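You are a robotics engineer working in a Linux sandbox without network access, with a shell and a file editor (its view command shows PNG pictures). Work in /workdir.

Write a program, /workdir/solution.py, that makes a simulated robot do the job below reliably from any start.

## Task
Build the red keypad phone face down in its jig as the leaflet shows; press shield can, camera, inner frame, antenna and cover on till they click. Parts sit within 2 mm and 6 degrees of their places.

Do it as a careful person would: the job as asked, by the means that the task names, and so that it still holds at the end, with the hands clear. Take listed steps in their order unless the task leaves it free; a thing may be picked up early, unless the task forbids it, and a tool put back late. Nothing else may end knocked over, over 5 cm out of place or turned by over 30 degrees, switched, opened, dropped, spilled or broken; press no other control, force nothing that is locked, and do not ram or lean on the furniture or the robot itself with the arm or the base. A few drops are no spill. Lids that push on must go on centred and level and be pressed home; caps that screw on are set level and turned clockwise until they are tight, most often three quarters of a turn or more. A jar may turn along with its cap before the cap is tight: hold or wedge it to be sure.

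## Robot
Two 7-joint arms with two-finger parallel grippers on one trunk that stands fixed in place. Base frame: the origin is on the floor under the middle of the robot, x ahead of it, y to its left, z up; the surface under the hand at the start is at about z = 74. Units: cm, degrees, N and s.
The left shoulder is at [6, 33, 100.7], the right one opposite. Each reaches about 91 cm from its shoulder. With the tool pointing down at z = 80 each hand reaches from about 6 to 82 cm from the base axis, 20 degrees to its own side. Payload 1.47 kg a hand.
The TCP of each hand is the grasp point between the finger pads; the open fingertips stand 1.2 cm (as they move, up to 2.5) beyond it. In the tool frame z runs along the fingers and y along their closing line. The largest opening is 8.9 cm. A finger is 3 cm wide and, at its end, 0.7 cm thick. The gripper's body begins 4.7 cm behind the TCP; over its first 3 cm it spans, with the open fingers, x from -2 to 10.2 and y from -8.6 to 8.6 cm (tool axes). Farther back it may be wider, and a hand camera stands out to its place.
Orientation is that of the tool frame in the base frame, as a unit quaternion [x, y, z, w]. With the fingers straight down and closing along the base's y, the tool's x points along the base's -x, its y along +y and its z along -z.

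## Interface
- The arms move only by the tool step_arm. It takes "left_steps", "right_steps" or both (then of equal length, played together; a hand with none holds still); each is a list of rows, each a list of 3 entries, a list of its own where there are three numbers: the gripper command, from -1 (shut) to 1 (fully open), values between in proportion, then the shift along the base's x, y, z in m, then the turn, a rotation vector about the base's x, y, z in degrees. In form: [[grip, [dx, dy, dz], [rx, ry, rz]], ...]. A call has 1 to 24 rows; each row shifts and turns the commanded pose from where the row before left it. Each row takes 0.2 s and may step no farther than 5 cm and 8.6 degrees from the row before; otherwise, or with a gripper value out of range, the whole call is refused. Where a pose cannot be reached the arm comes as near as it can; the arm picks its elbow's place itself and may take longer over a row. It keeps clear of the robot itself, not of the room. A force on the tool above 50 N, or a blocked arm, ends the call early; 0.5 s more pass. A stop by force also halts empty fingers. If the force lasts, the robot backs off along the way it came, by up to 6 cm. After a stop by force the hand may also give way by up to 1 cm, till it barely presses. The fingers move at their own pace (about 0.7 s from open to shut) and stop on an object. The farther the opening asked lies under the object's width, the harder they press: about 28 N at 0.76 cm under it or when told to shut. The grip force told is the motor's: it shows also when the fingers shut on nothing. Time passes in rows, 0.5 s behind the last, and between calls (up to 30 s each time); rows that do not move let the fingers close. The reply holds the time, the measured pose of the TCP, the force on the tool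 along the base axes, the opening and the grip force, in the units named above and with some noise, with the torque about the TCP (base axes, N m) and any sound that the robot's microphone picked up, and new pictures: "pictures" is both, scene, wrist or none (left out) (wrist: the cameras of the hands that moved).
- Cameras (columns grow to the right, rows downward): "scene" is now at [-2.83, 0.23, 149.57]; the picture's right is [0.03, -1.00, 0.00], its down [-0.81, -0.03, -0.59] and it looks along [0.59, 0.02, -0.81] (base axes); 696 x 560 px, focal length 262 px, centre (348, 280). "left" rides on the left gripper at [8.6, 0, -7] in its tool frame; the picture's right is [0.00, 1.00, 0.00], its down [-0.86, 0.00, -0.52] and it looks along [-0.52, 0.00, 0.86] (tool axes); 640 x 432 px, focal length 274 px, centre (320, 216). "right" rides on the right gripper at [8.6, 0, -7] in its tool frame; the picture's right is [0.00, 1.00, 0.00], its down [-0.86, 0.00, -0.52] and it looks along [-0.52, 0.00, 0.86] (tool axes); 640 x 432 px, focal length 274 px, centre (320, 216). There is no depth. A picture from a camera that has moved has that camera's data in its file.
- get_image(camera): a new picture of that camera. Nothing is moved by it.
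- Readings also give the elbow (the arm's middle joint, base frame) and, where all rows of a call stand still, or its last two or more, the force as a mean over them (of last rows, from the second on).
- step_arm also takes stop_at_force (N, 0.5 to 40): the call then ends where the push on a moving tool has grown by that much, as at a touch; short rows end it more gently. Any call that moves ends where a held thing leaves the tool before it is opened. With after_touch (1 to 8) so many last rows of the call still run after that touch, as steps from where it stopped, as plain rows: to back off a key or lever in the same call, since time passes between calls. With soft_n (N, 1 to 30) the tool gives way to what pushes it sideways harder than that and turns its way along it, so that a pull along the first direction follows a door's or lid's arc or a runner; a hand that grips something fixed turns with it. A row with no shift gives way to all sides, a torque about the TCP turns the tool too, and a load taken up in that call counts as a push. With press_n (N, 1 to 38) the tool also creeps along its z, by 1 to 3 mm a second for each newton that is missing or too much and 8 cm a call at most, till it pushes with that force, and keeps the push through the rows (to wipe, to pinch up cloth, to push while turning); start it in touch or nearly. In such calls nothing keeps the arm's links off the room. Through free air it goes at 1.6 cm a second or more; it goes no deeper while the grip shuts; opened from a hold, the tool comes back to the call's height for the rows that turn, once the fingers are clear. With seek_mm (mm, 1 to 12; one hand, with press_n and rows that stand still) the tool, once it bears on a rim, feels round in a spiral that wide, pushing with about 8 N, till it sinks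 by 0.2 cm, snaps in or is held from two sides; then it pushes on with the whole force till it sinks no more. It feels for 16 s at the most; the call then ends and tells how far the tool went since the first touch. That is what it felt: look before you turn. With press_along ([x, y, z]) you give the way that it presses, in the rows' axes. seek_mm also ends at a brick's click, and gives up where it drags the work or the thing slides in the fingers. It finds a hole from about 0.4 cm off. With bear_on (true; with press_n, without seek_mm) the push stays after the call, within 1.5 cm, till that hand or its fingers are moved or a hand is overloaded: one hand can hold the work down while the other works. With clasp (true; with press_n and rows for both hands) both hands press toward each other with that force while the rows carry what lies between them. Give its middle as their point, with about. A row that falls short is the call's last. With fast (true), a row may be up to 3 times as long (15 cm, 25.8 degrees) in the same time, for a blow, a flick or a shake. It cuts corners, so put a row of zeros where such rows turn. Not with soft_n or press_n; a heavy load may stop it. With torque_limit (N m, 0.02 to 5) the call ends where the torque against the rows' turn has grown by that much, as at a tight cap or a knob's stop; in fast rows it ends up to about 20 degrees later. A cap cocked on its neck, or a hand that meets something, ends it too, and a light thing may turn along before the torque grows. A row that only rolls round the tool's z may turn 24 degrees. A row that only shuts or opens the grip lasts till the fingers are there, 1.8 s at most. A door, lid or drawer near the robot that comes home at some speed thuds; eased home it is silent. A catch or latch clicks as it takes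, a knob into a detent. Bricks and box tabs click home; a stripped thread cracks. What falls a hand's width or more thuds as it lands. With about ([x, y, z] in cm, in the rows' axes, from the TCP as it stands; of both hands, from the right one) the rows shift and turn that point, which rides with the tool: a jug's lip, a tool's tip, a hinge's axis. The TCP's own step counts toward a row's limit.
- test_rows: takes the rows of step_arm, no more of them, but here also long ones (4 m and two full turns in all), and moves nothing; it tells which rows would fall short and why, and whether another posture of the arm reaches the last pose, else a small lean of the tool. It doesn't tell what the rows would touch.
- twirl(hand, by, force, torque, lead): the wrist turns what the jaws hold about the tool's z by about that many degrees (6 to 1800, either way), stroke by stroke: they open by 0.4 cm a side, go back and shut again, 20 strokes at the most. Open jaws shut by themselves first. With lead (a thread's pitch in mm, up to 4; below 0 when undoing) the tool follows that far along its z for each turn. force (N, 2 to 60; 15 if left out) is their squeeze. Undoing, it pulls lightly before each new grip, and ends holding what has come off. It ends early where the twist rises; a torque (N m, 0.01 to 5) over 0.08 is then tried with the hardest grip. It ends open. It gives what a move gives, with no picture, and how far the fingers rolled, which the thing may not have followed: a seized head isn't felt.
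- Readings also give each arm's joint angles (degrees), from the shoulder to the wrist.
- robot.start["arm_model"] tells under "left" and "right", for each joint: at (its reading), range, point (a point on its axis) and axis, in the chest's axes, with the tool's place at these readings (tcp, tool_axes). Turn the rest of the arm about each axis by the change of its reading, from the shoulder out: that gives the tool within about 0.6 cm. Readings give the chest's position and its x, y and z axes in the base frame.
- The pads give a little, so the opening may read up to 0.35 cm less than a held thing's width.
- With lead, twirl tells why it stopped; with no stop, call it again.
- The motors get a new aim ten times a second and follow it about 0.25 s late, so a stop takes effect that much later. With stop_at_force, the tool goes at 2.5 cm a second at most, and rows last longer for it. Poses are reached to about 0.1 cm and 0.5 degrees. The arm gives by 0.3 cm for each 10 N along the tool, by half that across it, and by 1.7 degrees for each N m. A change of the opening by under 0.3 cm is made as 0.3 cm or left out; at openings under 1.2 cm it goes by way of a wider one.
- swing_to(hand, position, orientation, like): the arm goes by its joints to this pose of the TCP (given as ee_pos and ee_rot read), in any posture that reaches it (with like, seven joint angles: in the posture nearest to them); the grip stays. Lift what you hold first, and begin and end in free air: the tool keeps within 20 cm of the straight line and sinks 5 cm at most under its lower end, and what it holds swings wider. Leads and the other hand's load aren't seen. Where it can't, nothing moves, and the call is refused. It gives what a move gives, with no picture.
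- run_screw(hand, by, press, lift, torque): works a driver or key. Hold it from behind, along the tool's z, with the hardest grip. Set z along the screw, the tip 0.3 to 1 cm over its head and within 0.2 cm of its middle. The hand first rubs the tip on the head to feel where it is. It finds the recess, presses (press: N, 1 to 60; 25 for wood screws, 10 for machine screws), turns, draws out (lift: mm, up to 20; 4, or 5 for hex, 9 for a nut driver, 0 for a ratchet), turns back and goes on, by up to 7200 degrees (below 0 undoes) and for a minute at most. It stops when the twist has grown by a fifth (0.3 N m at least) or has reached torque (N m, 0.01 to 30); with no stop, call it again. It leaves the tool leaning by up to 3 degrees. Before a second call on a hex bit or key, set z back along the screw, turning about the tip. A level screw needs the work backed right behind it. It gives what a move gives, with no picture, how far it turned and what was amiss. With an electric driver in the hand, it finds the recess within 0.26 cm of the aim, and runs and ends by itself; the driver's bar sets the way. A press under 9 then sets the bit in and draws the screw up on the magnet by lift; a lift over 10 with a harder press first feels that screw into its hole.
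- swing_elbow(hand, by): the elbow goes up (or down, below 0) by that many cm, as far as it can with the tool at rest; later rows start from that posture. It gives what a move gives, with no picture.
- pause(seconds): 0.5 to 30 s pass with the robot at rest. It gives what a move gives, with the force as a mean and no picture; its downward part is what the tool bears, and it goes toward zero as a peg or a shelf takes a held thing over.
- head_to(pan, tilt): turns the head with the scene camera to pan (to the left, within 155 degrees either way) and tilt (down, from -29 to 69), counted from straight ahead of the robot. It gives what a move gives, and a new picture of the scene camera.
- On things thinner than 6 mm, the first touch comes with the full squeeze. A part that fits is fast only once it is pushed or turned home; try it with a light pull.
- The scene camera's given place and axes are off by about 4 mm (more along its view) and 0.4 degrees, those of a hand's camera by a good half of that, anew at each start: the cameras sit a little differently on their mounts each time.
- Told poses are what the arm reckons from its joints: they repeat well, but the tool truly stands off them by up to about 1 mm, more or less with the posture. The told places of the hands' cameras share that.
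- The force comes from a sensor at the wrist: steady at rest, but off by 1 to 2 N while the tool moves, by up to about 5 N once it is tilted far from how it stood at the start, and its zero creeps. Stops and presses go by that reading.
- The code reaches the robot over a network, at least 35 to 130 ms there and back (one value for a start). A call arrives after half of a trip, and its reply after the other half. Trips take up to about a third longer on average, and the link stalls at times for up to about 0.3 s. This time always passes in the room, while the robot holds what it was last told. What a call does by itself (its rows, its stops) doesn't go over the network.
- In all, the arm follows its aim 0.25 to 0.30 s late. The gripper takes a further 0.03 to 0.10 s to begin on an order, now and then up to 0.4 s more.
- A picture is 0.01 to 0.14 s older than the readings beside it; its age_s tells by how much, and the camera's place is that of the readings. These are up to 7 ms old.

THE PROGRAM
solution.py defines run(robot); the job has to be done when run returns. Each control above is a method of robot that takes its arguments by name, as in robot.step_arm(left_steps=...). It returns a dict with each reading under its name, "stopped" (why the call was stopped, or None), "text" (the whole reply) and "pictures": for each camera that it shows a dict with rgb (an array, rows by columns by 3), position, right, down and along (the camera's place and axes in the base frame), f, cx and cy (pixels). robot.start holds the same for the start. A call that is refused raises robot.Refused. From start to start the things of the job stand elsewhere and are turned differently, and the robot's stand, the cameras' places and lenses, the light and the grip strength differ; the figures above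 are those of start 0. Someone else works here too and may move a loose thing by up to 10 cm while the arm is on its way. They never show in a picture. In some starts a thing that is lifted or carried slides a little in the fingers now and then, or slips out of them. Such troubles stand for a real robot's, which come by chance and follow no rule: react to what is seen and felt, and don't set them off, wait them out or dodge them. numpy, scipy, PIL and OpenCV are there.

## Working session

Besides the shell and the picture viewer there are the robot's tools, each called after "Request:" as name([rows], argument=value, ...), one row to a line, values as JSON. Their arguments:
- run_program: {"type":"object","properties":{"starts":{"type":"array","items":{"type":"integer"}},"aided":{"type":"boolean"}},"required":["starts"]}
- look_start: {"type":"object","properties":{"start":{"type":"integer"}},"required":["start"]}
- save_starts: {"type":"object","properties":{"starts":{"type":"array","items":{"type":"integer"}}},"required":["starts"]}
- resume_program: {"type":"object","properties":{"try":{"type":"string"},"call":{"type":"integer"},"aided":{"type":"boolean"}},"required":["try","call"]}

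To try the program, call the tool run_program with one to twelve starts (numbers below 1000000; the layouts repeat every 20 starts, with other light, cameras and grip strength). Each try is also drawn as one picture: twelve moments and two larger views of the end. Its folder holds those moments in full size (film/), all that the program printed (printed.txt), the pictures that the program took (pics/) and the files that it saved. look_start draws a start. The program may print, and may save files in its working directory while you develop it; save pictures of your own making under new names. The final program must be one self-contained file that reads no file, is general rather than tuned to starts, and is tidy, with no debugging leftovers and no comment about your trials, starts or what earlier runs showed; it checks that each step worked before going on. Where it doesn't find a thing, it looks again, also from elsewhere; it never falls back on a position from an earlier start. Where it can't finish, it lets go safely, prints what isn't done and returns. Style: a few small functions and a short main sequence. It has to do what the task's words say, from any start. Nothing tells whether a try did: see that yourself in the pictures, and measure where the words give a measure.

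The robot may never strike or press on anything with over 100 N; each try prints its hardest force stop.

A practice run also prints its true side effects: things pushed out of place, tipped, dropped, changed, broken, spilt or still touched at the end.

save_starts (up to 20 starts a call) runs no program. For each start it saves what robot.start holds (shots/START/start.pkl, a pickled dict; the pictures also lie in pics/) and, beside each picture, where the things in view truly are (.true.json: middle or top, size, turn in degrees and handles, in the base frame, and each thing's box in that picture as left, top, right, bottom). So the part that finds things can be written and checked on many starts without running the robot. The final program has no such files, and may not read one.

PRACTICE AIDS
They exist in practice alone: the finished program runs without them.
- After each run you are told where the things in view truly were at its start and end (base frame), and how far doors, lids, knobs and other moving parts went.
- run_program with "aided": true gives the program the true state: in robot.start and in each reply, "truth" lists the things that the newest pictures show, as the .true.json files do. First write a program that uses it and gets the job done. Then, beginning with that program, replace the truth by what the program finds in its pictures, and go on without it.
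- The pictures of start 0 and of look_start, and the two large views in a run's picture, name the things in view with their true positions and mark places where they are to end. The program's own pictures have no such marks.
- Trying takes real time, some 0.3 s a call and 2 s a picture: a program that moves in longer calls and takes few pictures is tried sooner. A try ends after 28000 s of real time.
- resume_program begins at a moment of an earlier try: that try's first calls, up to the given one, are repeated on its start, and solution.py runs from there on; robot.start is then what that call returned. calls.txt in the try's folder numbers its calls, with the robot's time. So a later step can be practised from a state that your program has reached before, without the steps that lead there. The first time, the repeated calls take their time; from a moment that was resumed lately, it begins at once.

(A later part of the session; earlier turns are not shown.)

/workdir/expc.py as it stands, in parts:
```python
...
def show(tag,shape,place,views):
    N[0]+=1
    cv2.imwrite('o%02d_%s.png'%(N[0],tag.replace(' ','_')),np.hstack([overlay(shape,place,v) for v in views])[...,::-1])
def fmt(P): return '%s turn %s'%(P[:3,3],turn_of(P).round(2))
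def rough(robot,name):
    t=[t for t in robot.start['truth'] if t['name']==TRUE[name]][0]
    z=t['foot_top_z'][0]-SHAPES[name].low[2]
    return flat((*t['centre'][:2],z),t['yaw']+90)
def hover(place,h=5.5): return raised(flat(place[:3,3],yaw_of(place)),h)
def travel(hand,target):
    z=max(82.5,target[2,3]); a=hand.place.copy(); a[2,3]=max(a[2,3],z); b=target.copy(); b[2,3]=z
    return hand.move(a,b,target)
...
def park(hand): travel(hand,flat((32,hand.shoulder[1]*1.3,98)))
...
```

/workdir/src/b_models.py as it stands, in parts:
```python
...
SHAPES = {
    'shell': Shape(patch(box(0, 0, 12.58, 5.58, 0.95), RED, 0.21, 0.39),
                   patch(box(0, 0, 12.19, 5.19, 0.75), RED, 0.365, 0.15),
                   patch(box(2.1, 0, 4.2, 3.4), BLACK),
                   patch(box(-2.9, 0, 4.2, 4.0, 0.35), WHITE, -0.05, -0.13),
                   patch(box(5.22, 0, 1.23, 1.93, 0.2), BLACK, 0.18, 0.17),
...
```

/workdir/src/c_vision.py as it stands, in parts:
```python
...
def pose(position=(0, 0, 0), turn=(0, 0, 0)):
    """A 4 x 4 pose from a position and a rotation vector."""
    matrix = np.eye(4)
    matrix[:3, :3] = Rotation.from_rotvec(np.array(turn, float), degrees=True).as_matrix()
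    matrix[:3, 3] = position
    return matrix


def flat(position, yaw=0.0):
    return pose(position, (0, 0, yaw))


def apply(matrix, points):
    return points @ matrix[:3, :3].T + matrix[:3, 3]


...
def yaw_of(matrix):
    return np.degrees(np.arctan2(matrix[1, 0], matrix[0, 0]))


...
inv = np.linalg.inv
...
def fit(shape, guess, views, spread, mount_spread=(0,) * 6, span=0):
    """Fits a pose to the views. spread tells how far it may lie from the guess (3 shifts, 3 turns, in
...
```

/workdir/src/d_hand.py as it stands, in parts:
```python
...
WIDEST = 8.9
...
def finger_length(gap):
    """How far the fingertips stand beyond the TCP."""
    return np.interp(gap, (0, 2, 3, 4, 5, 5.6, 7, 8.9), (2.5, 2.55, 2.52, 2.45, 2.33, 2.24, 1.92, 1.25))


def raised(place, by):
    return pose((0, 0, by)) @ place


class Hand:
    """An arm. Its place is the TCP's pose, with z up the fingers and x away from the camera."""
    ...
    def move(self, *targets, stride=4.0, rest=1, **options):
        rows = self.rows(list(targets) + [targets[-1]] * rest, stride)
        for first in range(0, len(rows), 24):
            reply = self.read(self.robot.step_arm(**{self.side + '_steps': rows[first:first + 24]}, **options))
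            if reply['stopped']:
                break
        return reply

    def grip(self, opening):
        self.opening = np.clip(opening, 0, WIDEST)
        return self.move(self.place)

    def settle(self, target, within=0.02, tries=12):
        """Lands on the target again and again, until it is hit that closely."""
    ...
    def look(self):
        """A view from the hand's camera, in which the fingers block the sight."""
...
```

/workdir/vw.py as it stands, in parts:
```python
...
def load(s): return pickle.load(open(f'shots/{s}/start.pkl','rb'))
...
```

```bash
cd /workdir && cat expc.py exp2.py build.py
```

```text
np.set_printoptions(precision=3,suppress=True,linewidth=200)
TRUE={'keymat':'white keymat','screen':'small screen','earpiece':'gold earpiece','main board':'green main board','shield can':'shield can','camera':'square camera','sim card':'yellow sim card','motor':'blue vibration motor','inner frame':'grey inner frame','antenna':'orange antenna','loudspeaker':'round loudspeaker','battery':'white battery pack','cover':'red battery cover','shell':'red face shell'}
# name, base, seat, yaw, offset, depth, height of release, press
STEPS=[('keymat','shell',(-2.9,0,.3),0,(0,0),.15,.26,0),
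('screen','shell',(2.1,0,.33),-90,(0,0),.15,.15,0),
('earpiece','shell',(5.22,0,.37),0,(-.95,0),.15,.14,0),
('main board','shell',(0,0,.48),0,(0,0),.17,.1,0),
('shield can','main board',(-3.8,0,.3),0,(0,0),.18,0,1),
('camera','main board',(4.1,0,.59),0,(0,0),.25,0,1),
('sim card','main board',(.8,0,.09),0,(0,0),.13,.23,0),
('motor','main board',(3.9,-1.7,.65),-90,(0,-.6),.3,0,0),
('inner frame','main board',(0,0,.5),0,(0,0),.35,0,1),
('antenna','inner frame',(5.36,-.36,.45),0,(0,0),.22,0,1),
('loudspeaker','inner frame',(-4.4,.4,.42),0,(0,0),.16,0,0),
('battery','inner frame',(.05,0,.5),0,(0,0),.3,0,0),
('cover','inner frame',(0,0,.77),0,(0,0),.8,0,1)]
N=[0]
def show(tag,shape,place,views):
    N[0]+=1
    cv2.imwrite('o%02d_%s.png'%(N[0],tag.replace(' ','_')),np.hstack([overlay(shape,place,v) for v in views])[...,::-1])
def fmt(P): return '%s turn %s'%(P[:3,3],turn_of(P).round(2))
def rough(robot,name):
    t=[t for t in robot.start['truth'] if t['name']==TRUE[name]][0]
    z=t['foot_top_z'][0]-SHAPES[name].low[2]
    return flat((*t['centre'][:2],z),t['yaw']+90)
def hover(place,h=5.5): return raised(flat(place[:3,3],yaw_of(place)),h)
def travel(hand,target):
    z=max(82.5,target[2,3]); a=hand.place.copy(); a[2,3]=max(a[2,3],z); b=target.copy(); b[2,3]=z
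    return hand.move(a,b,target)
def pair(hand,above,extra=lambda:[]):
    side=min((above@pose((0,s,0)) for s in (6,-6)),key=lambda p:np.linalg.norm(p[:2,3]-hand.shoulder))
    travel(hand,side); v=[hand.look()]; v[-1].blinds+=extra(); hand.move(above); v.append(hand.look()); v[-1].blinds+=extra()
    return v
def calibrate(hand,shell):
    views=[]
    for x,y,yaw in ((0,4,0),(0,-4,0),(4,0,0),(-3,3*hand.sign,90*hand.sign),(3,3*hand.sign,90*hand.sign)):
        travel(hand,flat(shell[:3,3]+(x,y,5.5),yaw)); views.append(hand.look())
    S=SHAPES['shell']
    shell,q,m=fit(S,shell,views,(.5,.5,.5,0,0,3),(.25,.25,.25,.3,.3,.3),span=14)
    hand.mount=m
    for v in views: v.camera=v.told@m
    shell,q,m=fit(S,shell,views,(.5,.5,.5,0,0,3),(.1,.1,.1,.3,.3,.3)); hand.mount=hand.mount@m
    for v in views: v.camera=v.told@hand.mount
    show('cal',S,shell,views)
    print('cal',fmt(shell),q,'mount',fmt(hand.mount))
    hand.opening=4.6; travel(hand,raised(shell,.37+finger_length(4.6)+.8))
    r=hand.move(raised(hand.place,-1.6),stride=.15,stop_at_force=3)
    dz=hand.place[2,3]-finger_length(hand.gap)-.38-shell[2,3]
    print('touch',r['stopped'],hand.gap,dz)
    hand.mount=inv(views[0].told)@raised(views[0].camera,dz)
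    hand.move(raised(hand.place,3)); hand.opening=WIDEST
    return raised(shell,dz)
def park(hand): travel(hand,flat((32,hand.shoulder[1]*1.3,98)))
def bare(v):
    import copy
    v=copy.copy(v); v.blinds=v.blinds[:7]; return v
View.bare=staticmethod(bare)

def notes(r): return [l[:150] for l in r['text'].split('\n') if not l.startswith(('left_','right_','clock','chest','head'))]
def with_blinds(v,b):
    v=bare(v); v.blinds=v.blinds+b; return v
STEPS=[('keymat','shell',(-2.9,0,.3),0,(0,0),.38,.52,0),
('screen','shell',(2.1,0,.33),90,(0,0),.38,.41,0),
('earpiece','shell',(5.22,0,.37),0,(0,0),.28,.35,0),
('main board','shell',(0,0,.48),0,(0,0),.38,.35,0),
('shield can','main board',(-3.8,0,.3),0,(0,0),.27,0,1),
('camera','main board',(4.1,0,.59),0,(0,0),.3,0,1),
('sim card','main board',(.8,0,.09),0,(0,0),.38,.51,0),
('motor','main board',(3.9,-1.7,.65),90,(0,-.6),.35,0,0),
('inner frame','main board',(0,0,.5),0,(0,0),.38,0,1),
('antenna','inner frame',(5.36,-.36,.45),0,(0,0),.27,0,1),
('loudspeaker','inner frame',(-4.4,.4,.42),0,(0,0),.27,0,0),
('battery','inner frame',(.05,0,.5),0,(0,0),.38,0,0),
('cover','inner frame',(0,0,.77),0,(0,0),.8,0,1)]
import time
def run(robot):
    t0=time.time()
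    L,R=Hand(robot,'left'),Hand(robot,'right')
    park(L); sh=calibrate(R,rough(robot,'shell')); park(R); shl=calibrate(L,sh)
    cur=L; placed={'shell':np.eye(4)}; shell={'left':shl,'right':sh}
    for name,base,seat,yaw,off,depth,drop,press in STEPS:
        S=SHAPES[name]; P=rough(robot,name); print('=====',name,round(time.time()-t0))
        if name=='camera': P=flat(P[:3,3],(yaw_of(P)+45)%90-45)
        hand=L if P[1,3]>sh[1,3] else R
        if name=='cover' and yaw_of(P)<-50: yaw=180
        if hand is not cur: park(cur); cur=hand
        width=S.size[1 if yaw!=90 else 0]
        G=flat((*off,finger_length(width)-depth),yaw*hand.sign)
        hand.opening=WIDEST
        views=pair(hand,hover(P@G,3))
        P,q,_=fit(S,P,views,(.5,.5,.5,0,0,0 if name=='loudspeaker' else 4),span=10); print('found',fmt(P),q); show('found '+name,S,P,views)
        assert q>.6; hand.opening=min(width+.7,WIDEST); hand.move(raised(P@G,1.2),rest=2); hand.settle(P@G,.03,5)
        H=inv(hand.place)@P
        r=hand.grip(width-.8); print('gap',hand.gap,width,r[hand.side+'_finger_force'],r[hand.side+'_force'],'moved',fmt(inv(hand.place)@P),'was',fmt(H))
        hand.move(raised(hand.place,3),stride=1); v=hand.look()
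        H1,q,_=fit(S,hand.place@H,[v],(.05,.05,.02,0,0,0 if name=='loudspeaker' else 1),span=4); show('held '+name,S,H1,[v]); H1=inv(hand.place)@H1; print('held',fmt(H1),q)
        H2,q,_=fit(S,hand.place@H1,[v],(.2,.2,.2,2,2,0 if name=='loudspeaker' else 1)); print('held free',fmt(inv(hand.place)@H2),q)
        B=shell[hand.side]@placed[base]; seat=flat(seat)
        def extra(): return [(hand.place@H1,S.low-.1,S.high+.1)]+[(shell[hand.side]@p,SHAPES[n].low-.1,SHAPES[n].high+.1) for n,p in placed.items() if list(placed).index(n)>list(placed).index(base)]
        views=pair(hand,raised(B@seat@inv(H1),2.5),extra)
        B2,q,_=fit(SHAPES[base],B,views,(.1,.1,.1,0,0,.5),span=3); print('base',fmt(inv(B)@B2),q); show('base '+name,SHAPES[base],B2,views)
        H3,q,_=fit(S,hand.place@H1,[View.bare(views[1])],(.05,.05,.02,0,0,0 if name=='loudspeaker' else 1),span=4); H3=inv(hand.place)@H3; print('held again',fmt(H3),q)
        T=B2@seat@inv(H3)
        hand.settle(raised(T,drop or .4))
        print('hover',fmt(inv(B2@seat)@hand.place@H3))
        if not drop:
            r=hand.move(raised(T,-.3),stride=.15,stop_at_force=4); print('down',notes(r),fmt(inv(B2@seat)@hand.place@H3),r[hand.side+'_force'])
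        if press:
            r=hand.move(*[hand.place]*8,press_n=20); print('press',notes(r),r[hand.side+'_force'],fmt(inv(B2@seat)@hand.place@H3))
        r=hand.grip(width+.4); print('open',hand.gap,r[hand.side+'_force'],notes(r))
        hand.move(raised(hand.place,2),stride=.7); hand.opening=WIDEST
        views=pair(hand,hover(B2@seat,5))
        Q,q,_=fit(S,B2@seat,views,(.3,.3,.3,5,5,0 if name=='loudspeaker' else 4),span=8); print('RESULT',name,fmt(inv(B2@seat)@Q),q); show('done '+name,S,Q,views)
        Bq,q,_=fit(SHAPES[base],B2,[with_blinds(v,[(Q,S.low-.1,S.high+.1)]+extra()[1:]) for v in views],(.1,.1,.1,.5,.5,.5),span=3); print('REL',name,fmt(inv(Bq@seat)@Q),q,'base',fmt(inv(B2)@Bq))
        placed[name]=placed[base]@seat
    park(cur)
import sys,glob,re
src=''.join(open(f).read() for f in sorted(glob.glob('/workdir/src/[a-%s]_*.py'%(sys.argv[1]))))
if len(sys.argv)>2:
    d=open('/workdir/dv.py').read(); src+='\n'+d[d.index('def overlay'):d.index('def tip')]
    for f in sys.argv[2:]: src+=open(f).read()
open('/workdir/solution.py','w').write(src)
```

```bash
cd /workdir && cat runs/010_start1/printed.txt | cut -c1-220
```

```text
cal [54.1   -0.966 75.74 ] turn [0.   0.   0.05] 0.8492745835572273 mount [0.017 0.096 0.055] turn [-0.19 -0.09 -0.22]
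touch stopped in row 9 (right hand): the force on the tool changed by as much as was asked; the commanded pose now lies on the row's line, as far along as the tool got 4.55 -0.30400081694057235
cal [53.974 -1.014 75.764] turn [ 0.    0.   -0.09] 0.8662728249194415 mount [ 0.079 -0.141  0.025] turn [-0.5  -0.16  0.11]
touch stopped in row 10 (left hand): the force on the tool changed by as much as was asked; the commanded pose now lies on the row's line, as far along as the tool got 4.61 -0.42098964924394977
===== keymat 64
found [ 43.039 -11.507  75.803] turn [0.   0.   0.16] 0.9409499358151476
gap 4.48 4.48 26.8 [0.1, 0.0, -0.1] moved [ 0.016  0.043 -2.027] turn [ 0.    0.11 -0.07] was [ 0.016  0.033 -2.037] turn [ 0.    0.11 -0.07]
held [ 0.039  0.04  -2.018] turn [0.   0.11 0.96] 0.9219219219219219
held free [ 0.037  0.042 -2.012] turn [-1.89  0.03  0.13] 0.9879154078549849
base [-0.013 -0.011  0.021] turn [ 0.    0.   -0.01] 0.7969348659003831
held again [ 0.049  0.049 -1.999] turn [0.   0.11 0.94] 0.9041916167664671
hover [ 0.025 -0.008  0.535] turn [ 0.11 -0.23 -0.25]
open 4.88 [0.0, 0.0, -0.1] ["right joints allow a turn about the tool's z of: [290.0, -70.0]"]
RESULT keymat [ 0.017 -0.021  0.022] turn [-0.04 -0.15 -0.58] 0.8593155893536122
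REL keymat [-0.001 -0.03   0.021] turn [-0.17 -0.17 -0.62] 0.8381984987489575 base [ 0.018  0.012 -0.   ] turn [0.13 0.02 0.04]
===== screen 107
found [40.973 17.492 75.628] turn [ 0.    0.   -0.14] 0.9888143176733781
gap 4.61 4.6 27.2 [0.7, -0.2, 0.1] moved [-0.001 -0.032 -1.982] turn [ -0.25  -0.13 -90.06] was [-0.001 -0.022 -1.992] turn [ -0.25  -0.13 -90.06]
held [-0.015 -0.01  -1.954] turn [ -0.25  -0.13 -91.07] 0.8997429305912596
held free [-0.005 -0.016 -1.96 ] turn [  1.34   0.91 -89.99] 0.9922680412371134
base [-0.015  0.01   0.016] turn [0.   0.   0.04] 0.883668903803132
held again [-0.018 -0.01  -1.914] turn [ -0.25  -0.13 -91.22] 0.910025706940874
hover [0.021 0.018 0.366] turn [-0.08  0.08 -0.2 ]
open 5.0 [0.6, -0.2, 0.2] ["left joints allow a turn about the tool's z of: [150.0, -260.0]"]
RESULT screen [-0.006  0.022  0.154] turn [3.54 0.07 0.8 ] 0.9864406779661017
REL screen [-0.009  0.026  0.15 ] turn [3.39 0.04 0.83] 0.8421052631578947 base [ 0.003 -0.002  0.005] turn [ 0.15  0.03 -0.03]
===== earpiece 152
found [ 52.149 -19.456  75.571] turn [ 0.    0.   -0.09] 0.8548387096774194
gap 1.64 1.59 21.4 [0.1, 0.3, 0.0] moved [ 0.004 -0.016 -2.269] turn [-0.    0.11 -0.32] was [ 0.005 -0.016 -2.279] turn [-0.    0.11  0.26]
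held [ 0.1    0.04  -2.273] turn [-0.    0.11 -1.13] 0.898989898989899
held free [ 0.112  0.042 -2.27 ] turn [ 1.9   3.53 -1.27] 1.0
base [ 0.021 -0.034 -0.029] turn [0.   0.   0.06] 0.8014440433212996
held again [ 0.11  -0.016 -2.273] turn [-0.    0.11 -1.93] 0.9387755102040817
hover [-0.02   0.018  0.4  ] turn [-0.    0.11  0.02]
open 2.0 [0.0, -1.0, 0.9] ["right joints allow a turn about the tool's z of: [300.0, -60.0]"]
RESULT earpiece [-0.144  0.081  0.077] turn [ 0.29 -0.25 -0.41] 0.7782258064516129
REL earpiece [-0.145  0.036  0.072] turn [ 0.62 -0.12 -0.69] 0.8015564202334631 base [ 0.002  0.018 -0.006] turn [-0.33 -0.14  0.28]
===== main board 215
found [54.469 17.481 75.4  ] turn [ 0.    0.   -0.13] 0.9197292069632496
gap 5.0 5.0 27.6 [1.0, -0.4, 0.1] moved [-0.009 -0.007 -1.96 ] turn [-0.23  0.23 -0.01] was [-0.019 -0.007 -1.97 ] turn [-0.23  0.23 -0.01]
held [ 0.007 -0.062 -1.95 ] turn [-0.23  0.23  0.06] 0.7450199203187251
held free [ 0.006 -0.051 -1.945] turn [-1.88  0.14  0.05] 0.8545816733067729
base [-0.014 -0.004  0.087] turn [0.   0.   0.27] 0.6909620991253644
held again [-0.04  -0.06  -1.933] turn [-0.23  0.23 -0.02] 0.8091451292246521
hover [0.002 0.01  0.336] turn [ 0.11 -0.12  0.03]
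open 5.4 [0.6, -0.1, -0.1] ["left joints allow a turn about the tool's z of: [60.0, -350.0]"]
RESULT main board [ 0.004 -0.037  0.098] turn [ 1.56 -0.56 -0.  ] 0.9065238558909445
REL main board [-0.014 -0.041  0.145] turn [ 1.57 -0.59 -0.03] 0.9210526315789473 base [ 0.017  0.004 -0.046] turn [-0.01  0.03  0.02]
===== shield can 269
found [ 59.089 -11.488  75.414] turn [0.   0.   0.12] 0.8519417475728155
gap 3.01 3.0 27.5 [-0.1, 0.3, -0.4] moved [ 0.007 -0.021 -2.246] turn [-0.34 -0.23 -0.23] was [-0.002 -0.022 -2.296] turn [-0.34  0.   -0.23]
held [ 0.077  0.031 -2.255] turn [-0.34 -0.   -0.64] 0.9432835820895522
held free [ 0.029  0.031 -2.197] turn [ 0.56 -0.23  0.03] 0.9434523809523809
base [-0.095 -0.057  0.233] turn [0.   0.   0.52] 0.8568994889267462
held again [ 0.051  0.026 -2.233] turn [-0.34 -0.   -0.52] 0.9402985074626866
hover [-0.005  0.002  0.408] turn [-0.   -0.   -0.29]
down ["right joints allow a turn about the tool's z of: [280.0, -70.0]", "stopped in row 6 (right hand): the force on the tool changed by as much as was asked; the commanded pose now lies on the row's line, as far along 
press ["right joints allow a turn about the tool's z of: [280.0, -70.0]", 'heard: snap'] [-2.7, -3.9, 19.6] [ 0.159  0.144 -0.221] turn [ 0.34 -0.57 -0.29]
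open 3.4 [0.2, 0.1, 0.2] ["right joints allow a turn about the tool's z of: [280.0, -70.0]"]
RESULT shield can [ 0.098  0.058 -0.14 ] turn [2.26 0.1  0.39] 0.9817961165048543
REL shield can [ 0.006 -0.001 -0.009] turn [0.21 0.17 0.9 ] 0.9348710990502035 base [ 0.093  0.035 -0.128] turn [ 2.05 -0.05 -0.51]
===== camera 321
found [ 56.299 -26.674  75.205] turn [ 0.    0.   30.27] 0.8387096774193549
gap 1.15 1.185 20.0 [0.3, 0.3, -0.2] moved [-0.03  -0.036 -2.194] turn [-0.33  0.09  0.15] was [-0.022 -0.041 -2.184] turn [-0.33  0.09  0.15]
held [-0.001 -0.01  -2.181] turn [-0.33  0.09 -0.14] 0.6455696202531646
held free [ 0.003 -0.006 -2.186] turn [-0.08 -0.41 -0.31] 0.6708860759493671
base [-0.051 -0.037  0.143] turn [ 0.    0.   -0.04] 0.7530864197530864
held again [-0.024  0.015 -2.187] turn [-0.33  0.09 -0.39] 0.7375
hover [0.017 0.001 0.364] turn [0.01 0.09 0.05]
down ["right joints allow a turn about the tool's z of: [290.0, -60.0]", "stopped in row 5 (right hand): the force on the tool changed by as much as was asked; the commanded pose now lies on the row's line, as far along 
press ["right joints allow a turn about the tool's z of: [290.0, -60.0]", 'heard: snap'] [-4.3, -4.3, 18.8] [ 0.126  0.078 -0.086] turn [ 0.47 -0.14  0.05]
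open 1.6 [0.2, 0.1, 0.5] ["right joints allow a turn about the tool's z of: [290.0, -60.0]"]
RESULT camera [-0.059  0.049  0.053] turn [-1.37  0.1  -1.99] 0.7419354838709677
REL camera [-0.042  0.033  0.059] turn [-3.14  0.19 -2.05] 0.8432098765432099 base [-0.015  0.033 -0.016] turn [ 1.77 -0.12  0.06]
===== sim card 369
found [ 44.528 -19.994  75.448] turn [ 0.  0. -0.] 0.9428571428571428
gap 1.73 2.5 0.3 [-0.4, -0.6, 2.1] moved [-0.071 -0.018 -2.312] turn [-0.11  0.23 -0.12] was [-0.036 -0.032 -2.182] turn [-0.23  0.11 -0.12]
held [-0.041 -0.032 -2.182] turn [-0.23  0.11 -0.14] 0.0
held free [-0.058 -0.032 -2.197] turn [-0.24  0.1  -0.13] 0.0
base [-0.095 -0.015  0.198] turn [ 0.    0.   -0.07] 0.7799442896935933
held again [-0.236 -0.02  -2.212] turn [-0.23  0.11 -0.3 ] 0.2
hover [-0.002 -0.038  0.503] turn [-0.46 -0.12 -0.17]
open 2.88 [0.5, 0.2, -0.2] ["right joints allow a turn about the tool's z of: [280.0, -60.0]"]
RESULT sim card [-0.071  0.059  0.013] turn [1.86 0.49 0.45] 0.6333333333333333
REL sim card [-0.088  0.04   0.038] turn [0.22 0.45 0.3 ] 0.8895705521472392 base [ 0.017  0.021 -0.026] turn [1.64 0.05 0.14]
===== motor 401
found [ 59.076 -19.45   76.017] turn [0.   0.   0.04] 0.8883928571428571
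gap 1.48 1.5 19.0 [0.5, 0.3, -0.3] moved [-0.63  -0.031 -2.233] turn [ 0.25 -0.25 90.04] was [-0.627 -0.027 -2.233] turn [-0.13  0.   90.04]
held [-0.606  0.042 -2.236] turn [-0.13 -0.   89.98] 1.0
held free [-0.524  0.05  -2.334] turn [-0.92 -1.03 89.93] 1.0
base [-0.056 -0.04   0.065] turn [0.   0.   0.13] 0.7216
held again [-0.578  0.02  -2.229] turn [-0.13 -0.   89.83] 1.0
hover [ 0.029 -0.008  0.42 ] turn [-0.08 -0.24  0.05]
down ["right joints allow a turn about the tool's z of: [200.0, -150.0]", "stopped in row 5 (right hand): the force on the tool changed by as much as was asked; the commanded pose now lies on the row's line, as far along
open 1.93 [0.5, 0.3, -0.1] ["right joints allow a turn about the tool's z of: [200.0, -150.0]"]
RESULT motor [ 0.071  0.02  -0.04 ] turn [-12.78  -7.76  -0.97] 0.7098214285714286
REL motor [ 0.065 -0.008 -0.082] turn [-14.2   -7.65  -0.86] 0.8541266794625719 base [0.007 0.042 0.076] turn [ 1.42 -0.13 -0.  ]
===== inner frame 436
found [54.458  8.982 75.044] turn [ 0.   0.  -0.1] 0.997080291970803
gap 5.08 5.1 27.4 [0.6, -0.2, -0.2] moved [-0.006  0.022 -1.946] turn [-0.    0.11  0.13] was [-0.016  0.022 -1.946] turn [-0.    0.11  0.13]
held [-0.003  0.001 -1.936] turn [-0.    0.11 -0.08] 0.9156976744186046
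held free [ 0.008  0.006 -1.956] turn [-0.4  -0.18 -0.11] 0.9302325581395349
base [-0.042  0.031  0.161] turn [0.   0.   0.03] 0.8755555555555555
held again [-0.001 -0.026 -1.904] turn [-0.    0.11 -0.21] 0.9391304347826087
hover [-0.018 -0.015  0.353] turn [ 0.23 -0.34 -0.38]
down ["left joints allow a turn about the tool's z of: [60.0, -350.0]", "stopped in row 6 (left hand): the force on the tool changed by as much as was asked; the commanded pose now lies on the row's line, as far along as
press ["left joints allow a turn about the tool's z of: [60.0, -350.0]"] [-9.8, 5.8, 20.1] [ 0.117 -0.069 -0.027] turn [0.11 0.11 0.08]
open 5.53 [0.3, -0.4, 0.1] ["left joints allow a turn about the tool's z of: [60.0, -350.0]"]
RESULT inner frame [ 0.043 -0.041  0.102] turn [-0.16  0.42 -0.05] 0.8784773060029283
REL inner frame [ 0.043 -0.041  0.102] turn [-0.16  0.42 -0.05] 0.0 base [0. 0. 0.] turn [0. 0. 0.]
===== antenna 500
found [ 59.047 -26.988  75.798] turn [0.   0.   0.05] 0.8838235294117647
gap 2.59 2.58 27.9 [-0.1, 0.1, -0.3] moved [-0.016 -0.018 -2.222] turn [0.   0.34 0.16] was [-0.026 -0.018 -2.232] turn [0.   0.34 0.16]
held [ 0.182  0.029 -2.196] turn [-0.01  0.34 -2.71] 0.9805194805194806
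held free [ 0.179  0.034 -2.183] turn [ 0.27 -1.19 -2.64] 0.974025974025974
base [ 0.042 -0.071  0.135] turn [0.   0.   0.38] 0.8525345622119815
held again [ 0.123 -0.003 -2.192] turn [-0.01  0.34 -2.85] 0.8741935483870967
hover [-0.023 -0.003  0.427] turn [0.1  0.12 0.16]
down ["right joints allow a turn about the tool's z of: [290.0, -50.0]", "stopped in row 6 (right hand): the force on the tool changed by as much as was asked; the commanded pose now lies on the row's line, as far along 
press ["right joints allow a turn about the tool's z of: [290.0, -50.0]"] [-4.0, -4.8, 20.7] [ 0.077  0.042 -0.083] turn [-0.01 -0.11  0.04]
open 3.01 [0.0, 0.7, 1.1] ["right joints allow a turn about the tool's z of: [290.0, -50.0]"]
RESULT antenna [-0.245  0.03   0.42 ] turn [-10.51  -4.45  -4.91] 0.8058823529411765
REL antenna [-0.126  0.003  0.384] turn [-10.58  -4.37  -4.65] 0.9095315024232633 base [-0.116  0.051  0.026] turn [ 0.07 -0.11 -0.25]
===== loudspeaker 580
found [ 52.142 -11.464  75.704] turn [0. 0. 0.] 0.8915094339622641
gap 2.0 1.92 21.2 [-0.1, 0.2, -0.3] moved [-0.022 -0.048 -2.315] turn [-0.34  0.34 -0.23] was [-0.022 -0.048 -2.315] turn [-0.34  0.34 -0.23]
held [ 0.051  0.002 -2.3  ] turn [-0.34  0.34 -0.23] 0.515625
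held free [-0.049  0.013 -2.171] turn [ 8.57  0.84 -0.26] 0.9581151832460733
base [-0.113 -0.029  0.179] turn [ 0.    0.   -0.07] 0.9003690036900369
held again [ 0.078  0.005 -2.289] turn [-0.34  0.34 -0.23] 0.5260416666666666
hover [0.015 0.003 0.377] turn [-0.    0.    0.02]
down ["right joints allow a turn about the tool's z of: [270.0, -70.0]", "stopped in row 6 (right hand): the force on the tool changed by as much as was asked; the commanded pose now lies on the row's line, as far along 
open 2.29 [-0.4, 0.2, -0.4] ["right joints allow a turn about the tool's z of: [270.0, -70.0]"]
RESULT loudspeaker [0.012 0.128 0.161] turn [ 5.99  6.03 -0.  ] 0.8537735849056604
REL loudspeaker [ 0.06   0.073 -0.064] turn [5.8  5.19 0.1 ] 0.7338235294117647 base [-0.054  0.052  0.159] turn [ 0.18  0.84 -0.06]
===== battery 633
found [40.99   9.004 75.774] turn [ 0.    0.   -0.11] 0.9961089494163424
gap 3.6 3.58 27.5 [0.6, -0.1, -0.5] moved [-0.029 -0.013 -2.156] turn [-0.46  0.23 -0.46] was [-0.039 -0.003 -2.156] turn [-0.46  0.23 -0.46]
held [-0.047 -0.017 -2.163] turn [-0.46  0.23 -0.52] 0.9
held free [-0.027 -0.017 -2.188] turn [-0.79  0.02 -0.61] 0.8863636363636364
base [-0.014  0.027  0.203] turn [ 0.    0.   -0.25] 0.8813953488372093
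held again [-0.046 -0.015 -2.153] turn [-0.46  0.23 -0.35] 0.8823529411764706
hover [-0.005  0.026  0.341] turn [-0.12  0.46 -0.01]
down ["left joints allow a turn about the tool's z of: [60.0, -350.0]", "stopped in row 5 (left hand): the force on the tool changed by as much as was asked; the commanded pose now lies on the row's line, as far along as
open 4.0 [0.5, -0.3, -0.6] ["left joints allow a turn about the tool's z of: [60.0, -350.0]"]
RESULT battery [ 0.07  -0.003 -0.068] turn [-0.2  -0.32  0.07] 0.9412915851272016
REL battery [ 0.019 -0.012 -0.063] turn [-0.4  -0.55  0.07] 0.8579545454545454 base [ 0.05   0.011 -0.004] turn [ 0.2   0.23 -0.  ]
===== cover 693
found [60.799 28.962 76.079] turn [  0.     0.   167.92] 0.997920997920998
gap 5.6 5.58 27.7 [0.4, 0.1, -0.4] moved [ 0.045 -0.02  -1.481] turn [-0.19 -0.37  0.09] was [ 0.021 -0.005 -1.461] turn [-0.19 -0.37  0.09]
held [ 0.088  0.044 -1.482] turn [-0.19 -0.37  0.07] 0.8840262582056893
held free [ 0.103  0.046 -1.493] turn [-0.18 -0.69  0.06] 0.9234135667396062
base [ 0.072 -0.051  0.127] turn [ 0.    0.   -0.19] 0.9363057324840764
held again [ 0.102 -0.005 -1.483] turn [-0.19 -0.37  0.04] 0.8995633187772926
hover [0.008 0.01  0.417] turn [-0.19 -0.02  0.09]
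down ["left joints allow a turn about the tool's z of: [60.0, -350.0]", "stopped in row 6 (left hand): the force on the tool changed by as much as was asked; the commanded pose now lies on the row's line, as far along as
press ["left joints allow a turn about the tool's z of: [60.0, -350.0]"] [-8.6, 5.6, 19.3] [ 0.032 -0.01  -0.054] turn [-0.19  0.21  0.09]
open 5.99 [0.5, 0.1, -0.6] ["left joints allow a turn about the tool's z of: [60.0, -350.0]"]
RESULT cover [-0.016 -0.005 -0.013] turn [ 0.   -0.39  0.02] 0.9948347107438017
REL cover [-0.016 -0.005 -0.013] turn [ 0.   -0.39  0.02] 0.0 base [-0.  0.  0.] turn [0. 0. 0.]
```

```bash
cd /workdir && cat dv.py | head -60; cat truth.py | head -30; python - <<'E'
import pickle
s=pickle.load(open('shots/3/start.pkl','rb'))
print(s.keys())
p=s['pictures']['left']; print({k:v for k,v in p.items() if k!='rgb'})
print(s['left_ee_pos'],s['left_ee_rot'])
E
python - <<'E'
import json,glob
for s in range(20):
    T={}
    for f in glob.glob('/workdir/shots/%d/pics/*.true.json'%s):
        d=json.load(open(f)); d=d if isinstance(d,list) else d.get('things',d)
        for t in d: T[t['name']]=t
    print(s,[(n[-6:],T[n]['centre'],T[n].get('yaw')) for n in ('red face shell','square camera','red battery cover','grey inner frame') if n in T])
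E
```

```text
import pickle,glob,re
for f in sorted(glob.glob('/workdir/src/[abc]_*.py')): exec(compile(open(f).read(),f,'exec'))
np.set_printoptions(precision=3,suppress=True,linewidth=200)
def save(name,rgb): cv2.imwrite(f'/workdir/v/{name}.png',np.clip(rgb,0,255).astype('uint8')[...,::-1])
def overlay(shape,place,view,size=450,margin=8):
    pts,px,nr,num=visible_edges(shape,place,view)
    allpx=view.project(apply(place,shape.points)); allpx=np.clip(allpx,0,[640,432])
    lo=allpx.min(0)-margin; hi=allpx.max(0)+margin; s=size/(hi-lo).max(); c=(lo+hi)/2
    M=np.array([[-s,0,size/2+s*c[0]],[0,-s,size/2+s*c[1]]])
    im=cv2.warpAffine(np.clip(view.rgb,0,255).astype('uint8'),M,(size,size),flags=cv2.INTER_CUBIC)
    if len(pts):
      _,tg,nr,w,_=match_edges(shape,place,view,1.5)
      for p,t,ww in zip(px,tg,w):
        q=M@np.r_[p,1]; ok=ww>.1 and np.linalg.norm(t-p)<.7
        cv2.circle(im,(int(q[0]*16),int(q[1]*16)),14,(0,255,0) if ok else (255,0,255),-1,cv2.LINE_AA,4)
    return im
def grid(ims,n):
    ims=list(ims); ims+=[np.zeros_like(ims[0])]*(-len(ims)%n)
    return np.vstack([np.hstack(ims[i:i+n]) for i in range(0,len(ims),n)])
def tip(gap): return np.interp(gap,[0,1.2,2,3,4,5,5.6,7,8.9],[2.48,2.54,2.55,2.52,2.45,2.33,2.24,1.92,1.25])
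def fblinds(tool,gap):
    out=[]
    for s in (1,-1):
        for lo,hi in (((-1.6,gap/2-.1,-3),(1.6,gap/2+.8,tip(gap)+.1)),((-1.6,gap/2,-6),(1.6,gap/2+1.5,tip(gap)-1.5)),((-1.8,gap/2-1,-6),(1.8,9,tip(gap)-4))):
            a=np.array([lo,hi],float); a[:,1]*=s; out.append((tool,a.min(0),a.max(0)))
    out.append((tool,np.array([-3,-9,-20.]),np.array([3,9,-4.5])))
    return out
def dataset(fn):
    d=pickle.load(open(fn,'rb')); V={}
    for k,p in d.items():
        c=np.load('/workdir/cal_%s.npy'%p['side'][0]); m=pose(c[:3],-np.degrees(c[3:6]))
        T=pose(p['tcp']); T[:3,:3]=Rotation.from_quat(p['q']).as_matrix()
        V[k]=View(p,m,fblinds(T,8.9)); V[k].side=p['side']
    return V
import json,glob,sys
def things(s):
    d={}
    for f in glob.glob(f'shots/{s}/pics/*.true.json'):
        for t in json.load(open(f))['things']: d[t['name']]=t
    return d
if __name__=='__main__':
  for s in range(20):
    print('==',s)
    for n,t in sorted(things(s).items()):
        print('  %-22s'%n,t['centre'],t['size'],t['yaw'],t['tilt'],t['foot_top_z'], {k:v for k,v in t.items() if k not in('name','centre','size','yaw','tilt','foot_top_z','box')} or '')
dict_keys(['stopped', 'text', 'clock', 'left_ee_pos', 'left_ee_rot', 'left_force', 'left_wrist_torque', 'left_finger_gap', 'left_finger_force', 'left_joint angles', 'left_elbow', 'right_ee_pos', 'right_ee_rot', 'right_force', 'right_wrist_torque', 'right_finger_gap', 'right_finger_force', 'right_joint angles', 'right_elbow', 'chest position', 'chest axes', 'head pan, tilt', 'pictures', 'arm_model'])
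{'position': array([ 30.67,  24.59, 116.52]), 'right': array([4.e-04, 1.e+00, 6.e-04]), 'down': array([ 8.566e-01, -6.000e-04,  5.159e-01]), 'along': array([ 5.159e-01,  3.000e-04, -8.566e-01]), 'f': 274.1, 'cx': 320.0, 'cy': 216.0, 'age_s': 0.048}
[39.22, 24.58, 109.44] [0.0, 1.0, 0.0, -0.001]
0 [(' shell', [54.0, -6.0, 75.9], -90.0), ('camera', [66.5, -22.1, 74.8], 137.0), (' cover', [49.9, 25.2, 75.4], 81.0), (' frame', [54.5, 4.0, 75.0], -90.0)]
1 [(' shell', [54.0, -1.0, 75.9], -90.0), ('camera', [56.2, -26.7, 75.0], 30.0), (' cover', [60.8, 29.0, 75.4], 78.0), (' frame', [54.5, 9.0, 75.0], -90.0)]
2 [(' shell', [49.0, -6.0, 75.9], -90.0), ('camera', [33.7, -8.9, 75.0], -37.0), (' cover', [46.4, 26.0, 75.4], 180.0), (' frame', [49.5, 4.0, 75.0], -90.0)]
3 [(' shell', [44.0, 4.0, 75.9], -90.0), ('camera', [53.6, -9.6, 75.0], -133.0), (' cover', [51.6, 36.4, 75.4], 138.0), (' frame', [48.1, 14.5, 75.0], -102.0)]
4 [(' shell', [44.0, 9.0, 75.9], -90.0), (' cover', [33.2, 38.1, 75.4], -153.0), (' frame', [51.7, 36.6, 75.0], -71.0)]
5 [(' shell', [59.0, -6.0, 75.9], -90.0), ('camera', [43.3, -6.2, 75.0], 83.0), (' cover', [63.8, 28.5, 75.3], -179.0), (' frame', [59.5, 4.0, 75.0], -90.0)]
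6 [(' shell', [44.0, -1.0, 75.9], -90.0), (' cover', [49.7, 30.0, 75.4], -144.0), (' frame', [44.5, 9.0, 75.0], -90.0)]
7 [(' shell', [44.0, 4.0, 75.9], -90.0), (' cover', [44.6, 34.1, 75.4], 69.0), (' frame', [48.3, 13.7, 75.0], -103.0)]
8 [(' shell', [49.0, -6.0, 75.9], -90.0), (' cover', [54.0, 21.0, 75.4], 99.0), (' frame', [49.5, 4.0, 75.0], -90.0)]
9 [(' shell', [44.0, -11.0, 75.9], -90.0), ('camera', [52.7, -33.5, 75.0], -12.0), (' cover', [32.2, 16.9, 75.4], 111.0), (' frame', [47.9, 22.6, 75.0], -148.0)]
10 [(' shell', [44.0, -6.0, 75.9], -90.0), ('camera', [30.3, -26.4, 75.0], -162.0), (' cover', [35.1, 21.2, 75.4], 81.0), (' frame', [44.5, 4.0, 75.0], -90.0)]
11 [(' shell', [44.0, -1.0, 75.9], -90.0), (' cover', [51.4, 32.5, 75.1], 64.0), (' frame', [48.0, 9.7, 75.0], 82.0)]
12 [(' shell', [44.0, -6.0, 75.9], -90.0), ('camera', [31.3, -28.1, 75.0], 76.0), (' cover', [39.1, 24.9, 75.4], -141.0), (' frame', [44.5, 4.0, 75.0], -90.0)]
13 [(' shell', [49.0, -1.0, 75.9], -90.0), ('camera', [60.4, -26.1, 75.0], 168.0), (' cover', [46.8, 28.8, 75.4], 50.0), (' frame', [49.5, 9.0, 75.0], -90.0)]
14 [(' shell', [44.0, -6.0, 75.9], -90.0), (' cover', [46.9, 22.1, 75.4], -77.0), (' frame', [44.5, 4.0, 75.0], -90.0)]
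15 [(' shell', [59.0, -6.0, 75.9], -90.0), ('camera', [68.8, -17.2, 75.0], -45.0), (' cover', [57.2, 23.7, 75.4], 71.0), (' frame', [59.5, 4.0, 75.0], -90.0)]
16 [(' shell', [44.0, 9.0, 75.9], -90.0), ('camera', [57.3, -21.4, 74.4], -177.0), (' cover', [40.7, 38.0, 75.4], -117.0), (' frame', [44.5, 19.0, 75.0], -90.0)]
17 [(' shell', [69.0, -6.0, 75.9], -90.0), ('camera', [53.6, -10.8, 75.0], -165.0), (' cover', [60.8, 24.7, 75.4], 131.0), (' frame', [69.5, 4.0, 75.0], -90.0)]
18 [(' shell', [44.0, -1.0, 75.9], -90.0), ('camera', [39.7, -15.6, 75.0], -101.0), (' cover', [41.8, 30.1, 75.4], -72.0), (' frame', [44.5, 9.0, 75.0], -90.0)]
19 [(' shell', [49.0, -1.0, 75.9], -90.0), ('camera', [51.0, -23.6, 75.0], 110.0), (' cover', [33.3, 25.8, 75.4], -77.0), (' frame', [53.2, 29.9, 75.0], -121.0)]
```

```bash
cd /workdir && cat > exp3.py <<'E'

import time,copy
def notes(r): return [l[:60] for l in r['text'].split('\n') if not l.startswith(('left_','right_','left j','right j','clock','chest','head'))]
# name, base, seat, turn, offset, depth, floor, click
STEPS=[('keymat','shell',(-2.9,0,.3),0,(0,0),.5,.37,0),
('screen','shell',(2.1,0,.33),90,(0,0),.5,.30,0),
('earpiece','shell',(5.22,0,.37),0,(0,0),.42,.37,0),
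('main board','shell',(0,0,.48),0,(0,0),.5,.37,0),
('shield can','main board',(-3.8,0,.3),0,(0,0),.42,.05,1),
('camera','main board',(4.1,0,.59),0,(0,0),.42,.26,1),
('sim card','main board',(.8,0,.09),0,(0,0),.5,.16,0),
('motor','main board',(3.9,-1.7,.65),90,(0,-.6),.42,.22,0),
('inner frame','main board',(0,0,.5),0,(0,0),.4,-.1,1),
('antenna','inner frame',(5.36,-.36,.45),0,(0,0),.42,.25,1),
('loudspeaker','inner frame',(-4.4,.4,.42),0,(0,0),.42,.25,0),
('battery','inner frame',(.05,0,.5),0,(0,0),.45,.29,0),
('cover','inner frame',(0,0,.77),0,(0,0),.8,-2,1)]
def stereo(hand,above,both=True):
    sides=sorted((raised(above,0)@pose((0,s,0)) for s in (6,-6)),key=lambda p:np.linalg.norm(p[:2,3]-hand.shoulder))
    sides=sides[::-1] if both and np.linalg.norm(sides[1][:2,3]-hand.shoulder)<70 else sides[:1]
    views=[]
    for i,p in enumerate(sides+[above]):
        (travel(hand,p) if i==0 and np.linalg.norm((p-hand.place)[:2,3])>9 else hand.move(p)); v=hand.look(); v.hand=hand.place; views.append(v)
    return views
def blocked(views,fn):
    out=[]
    for v in views:
        v=copy.copy(v); v.blinds=v.blinds+fn(v); out.append(v)
    return out
def in_hand(views):
    out=[]
    for v in views:
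        v=copy.copy(v); k=inv(v.hand); v.camera=k@v.camera; v.blinds=[(k@f,a,b) for f,a,b in v.blinds]; out.append(v)
    return out
def feel(hand,force=4):
    hand.move(raised(hand.place,-1.6),stride=.2,stop_at_force=2)
    return hand.move(*[hand.place]*3,press_n=force)
def calibrate(hand,shell):
    views=[]
    for x,y,yaw in ((0,4,0),(0,-4,0),(4,0,0),(-3,3*hand.sign,90*hand.sign),(3,3*hand.sign,90*hand.sign)):
        travel(hand,flat(shell[:3,3]+(x,y,5.5),yaw)); views.append(hand.look())
    S=SHAPES['shell']
    shell,q,m=fit(S,shell,views,(.5,.5,.5,0,0,3),(.25,.25,.25,.3,.3,.3),span=14)
    hand.mount=m
    for v in views: v.camera=v.told@m
    shell,q,m=fit(S,shell,views,(.5,.5,.5,0,0,3),(.1,.1,.1,.3,.3,.3)); hand.mount=hand.mount@m
    for v in views: v.camera=v.told@hand.mount
    print('cal',fmt(shell),q,'mount',fmt(hand.mount))
    dzs=[]
    for op,at in ((4.6,flat((0,0,0))),(4.6,flat((2,0,0))),(0,flat((0,2.2*hand.sign,0)))):
        hand.opening=op; hand.move(raised(shell@at,.37+finger_length(op)+2),raised(shell@at,.37+finger_length(op)+.7),rest=3)
        r=feel(hand)
        dzs.append(hand.place[2,3]-finger_length(hand.gap)-.37-shell[2,3])
        print('touch',notes(r),hand.gap,r[hand.side+'_force'],'dz %.3f floor %.3f'%(dzs[-1],shell[2,3]+dzs[-1]))
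        hand.move(raised(hand.place,2))
    dz=np.mean(dzs[:2])
    hand.mount=inv(views[0].told)@raised(views[0].camera,dz)
    hand.opening=WIDEST
    return raised(shell,dz)
def run(robot):
    t0=time.time(); rng=np.random.default_rng(int(robot.start['left_ee_pos'][0]*100))
    L,R=Hand(robot,'left'),Hand(robot,'right'); sh=rough(robot,'shell'); pics={}
    for h in (L,R):
        for i,dx in enumerate((-9,3)):
            travel(h,flat((min(sh[0,3]+dx,68),sh[1,3]+19*h.sign,93))); pics[h.side,i]=h.move(h.place,pictures='wrist')['pictures'][h.side]
        park(h)
    import pickle; pickle.dump(dict(pics=pics,truth=robot.start['truth'],scene=robot.start['pictures']['scene']),open('survey.pkl','wb'))
    sh=calibrate(R,raised(sh,-.35)); park(R); shl=calibrate(L,sh)
    cur=L; placed={'shell':np.eye(4)}; shell={'left':shl,'right':sh}
    for name,base,seat,yaw,off,depth,floor,click in STEPS:
        S=SHAPES[name]; P=rough(robot,name); print('=====',name,round(time.time()-t0)); rnd=name=='loudspeaker'
        if name=='camera': P=flat(P[:3,3],(yaw_of(P)+45)%90-45)
        hand=L if P[1,3]>sh[1,3] else R
        if name=='cover' and yaw_of(P)<-50: yaw=180
        if hand is not cur: park(cur); cur=hand
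        width=S.size[1 if yaw!=90 else 0]
        G=flat((*off,finger_length(width)-depth),yaw*hand.sign)
        hand.opening=WIDEST
        views=stereo(hand,hover(P@G,3),False)
        P,q,_=fit(S,P,views,(.5,.5,.5,0,0,0 if rnd else 4),span=10); print('found',fmt(P),'%.2f'%q)
        if q<.6: show('found '+name,S,P,views); print('NOT FOUND'); break
        hand.opening=min(width+.7,WIDEST); hand.move(raised(P@G,1.2),rest=2); hand.settle(P@G,.03,5)
        H=inv(hand.place)@P
        r=hand.grip(width-.8); print('gap',hand.gap,width,r[hand.side+'_finger_force'],r[hand.side+'_force'],'was',fmt(H))
        if hand.gap<width-.3: print('NOT GRIPPED'); break
        hand.move(raised(hand.place,2),stride=1)
        B=shell[hand.side]@placed[base]; seat=flat(seat)
        def others(v): return [(shell[hand.side]@p,SHAPES[n].low-.1,SHAPES[n].high+.1) for n,p in placed.items() if list(placed).index(n)>list(placed).index(base)]
        views=stereo(hand,raised(B@seat@inv(H),2.5))
        H1,q,_=fit(S,H,in_hand(views),(.15,.15,.015,2,2,0 if rnd else 1),span=4); print('held',fmt(inv(H)@H1),'%.2f'%q); show('held '+name,S,H1,in_hand(views))
        H2,q,_=fit(S,H1,in_hand(views),(.2,.2,.2,2,2,0 if rnd else 1)); print('held free',fmt(inv(H)@H2),'%.2f'%q)
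        bv=blocked(views,lambda v:[(v.hand@H1,S.low-.1,S.high+.1)]+others(v))
        B2,q,_=fit(SHAPES[base],B,bv,(.1,.1,.1,0,0,.5),span=3); print('base',fmt(inv(B)@B2),'%.2f'%q); show('base '+name,SHAPES[base],B2,bv)
        err=np.eye(4) if S.size[0]>10 else flat((*rng.uniform(-.13,.13,2),0),rng.uniform(-2,2))
        T=B2@seat@err@inv(H1)
        tips=np.array([(x,y,-finger_length(width)) for x in (-1.5,1.5) for y in (-width/2-.7,width/2+.7)])
        drop=max(.22 if click else .08,floor+.05-apply(inv(B2)@T,tips)[:,2].min())
        hand.settle(raised(T,drop+(1.0 if S.size[0]>10 else 0)))
        if S.size[0]>10:
            r=hand.move(raised(T,drop),stride=.15,stop_at_force=3); print('down',notes(r))
        print('hover',fmt(inv(B2@seat)@hand.place@H1),'err',fmt(err))
        r=hand.grip(width+.4); print('open',hand.gap,r[hand.side+'_force'],notes(r))
        hand.move(raised(hand.place,2),stride=.7)
        def result(tag):
            hand.opening=WIDEST
            views=stereo(hand,hover(B2@seat,5),False)
            Q,q,_=fit(S,B2@seat,views,(.3,.3,.3,5,5,0 if rnd else 4),span=8); show(tag+' '+name,S,Q,views)
            Bq,qb,_=fit(SHAPES[base],B2,blocked(views,lambda v:[(Q,S.low-.1,S.high+.1)]+others(v)),(.1,.1,.1,.5,.5,.5),span=3)
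            print(tag,fmt(inv(Bq@seat)@Q),'%.2f'%q,'base',fmt(inv(B2)@Bq),'%.2f'%qb)
        result('DROP')
        top=raised(B2@seat,S.high[2]+finger_length(0)); top=flat(top[:3,3],0)
        def tipz(): return (hand.place-top)[:3,3]
        hand.opening=0; hand.move(raised(top,2.5),raised(top,.9),rest=3)
        r=feel(hand); print('feel',tipz(),r[hand.side+'_force'],notes(r))
        c=hand.place.copy(); c[:2,3]=top[:2,3]
        a=np.arange(1,23)*np.pi/4; rad=np.minimum(np.arange(1,23)*.02+.05,.25)
        r=hand.move(*[c@flat((x*np.cos(t),x*np.sin(t),0)) for x,t in zip(rad,a)],c,press_n=4); print('rub',tipz(),r[hand.side+'_force'],notes(r))
        hand.move(raised(hand.place,2)); result('RUBBED')
        if click:
            hand.opening=0; hand.move(raised(top,2.5),raised(top,.9),rest=3); r=feel(hand); print('feel',tipz())
            for f in (12,20,28,35):
                r=hand.move(*[hand.place]*6,press_n=f); print('press',f,tipz(),r[hand.side+'_force'],notes(r))
                if 'snap' in r['text']: break
            r=hand.move(raised(hand.place,2),stride=.5); print('up',notes(r)); result('PRESSED')
        placed[name]=placed[base]@seat
    hand.opening=WIDEST; park(cur)
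E
python build.py d expc.py exp3.py && python -c "import solution"
```

```text
(no output)
```

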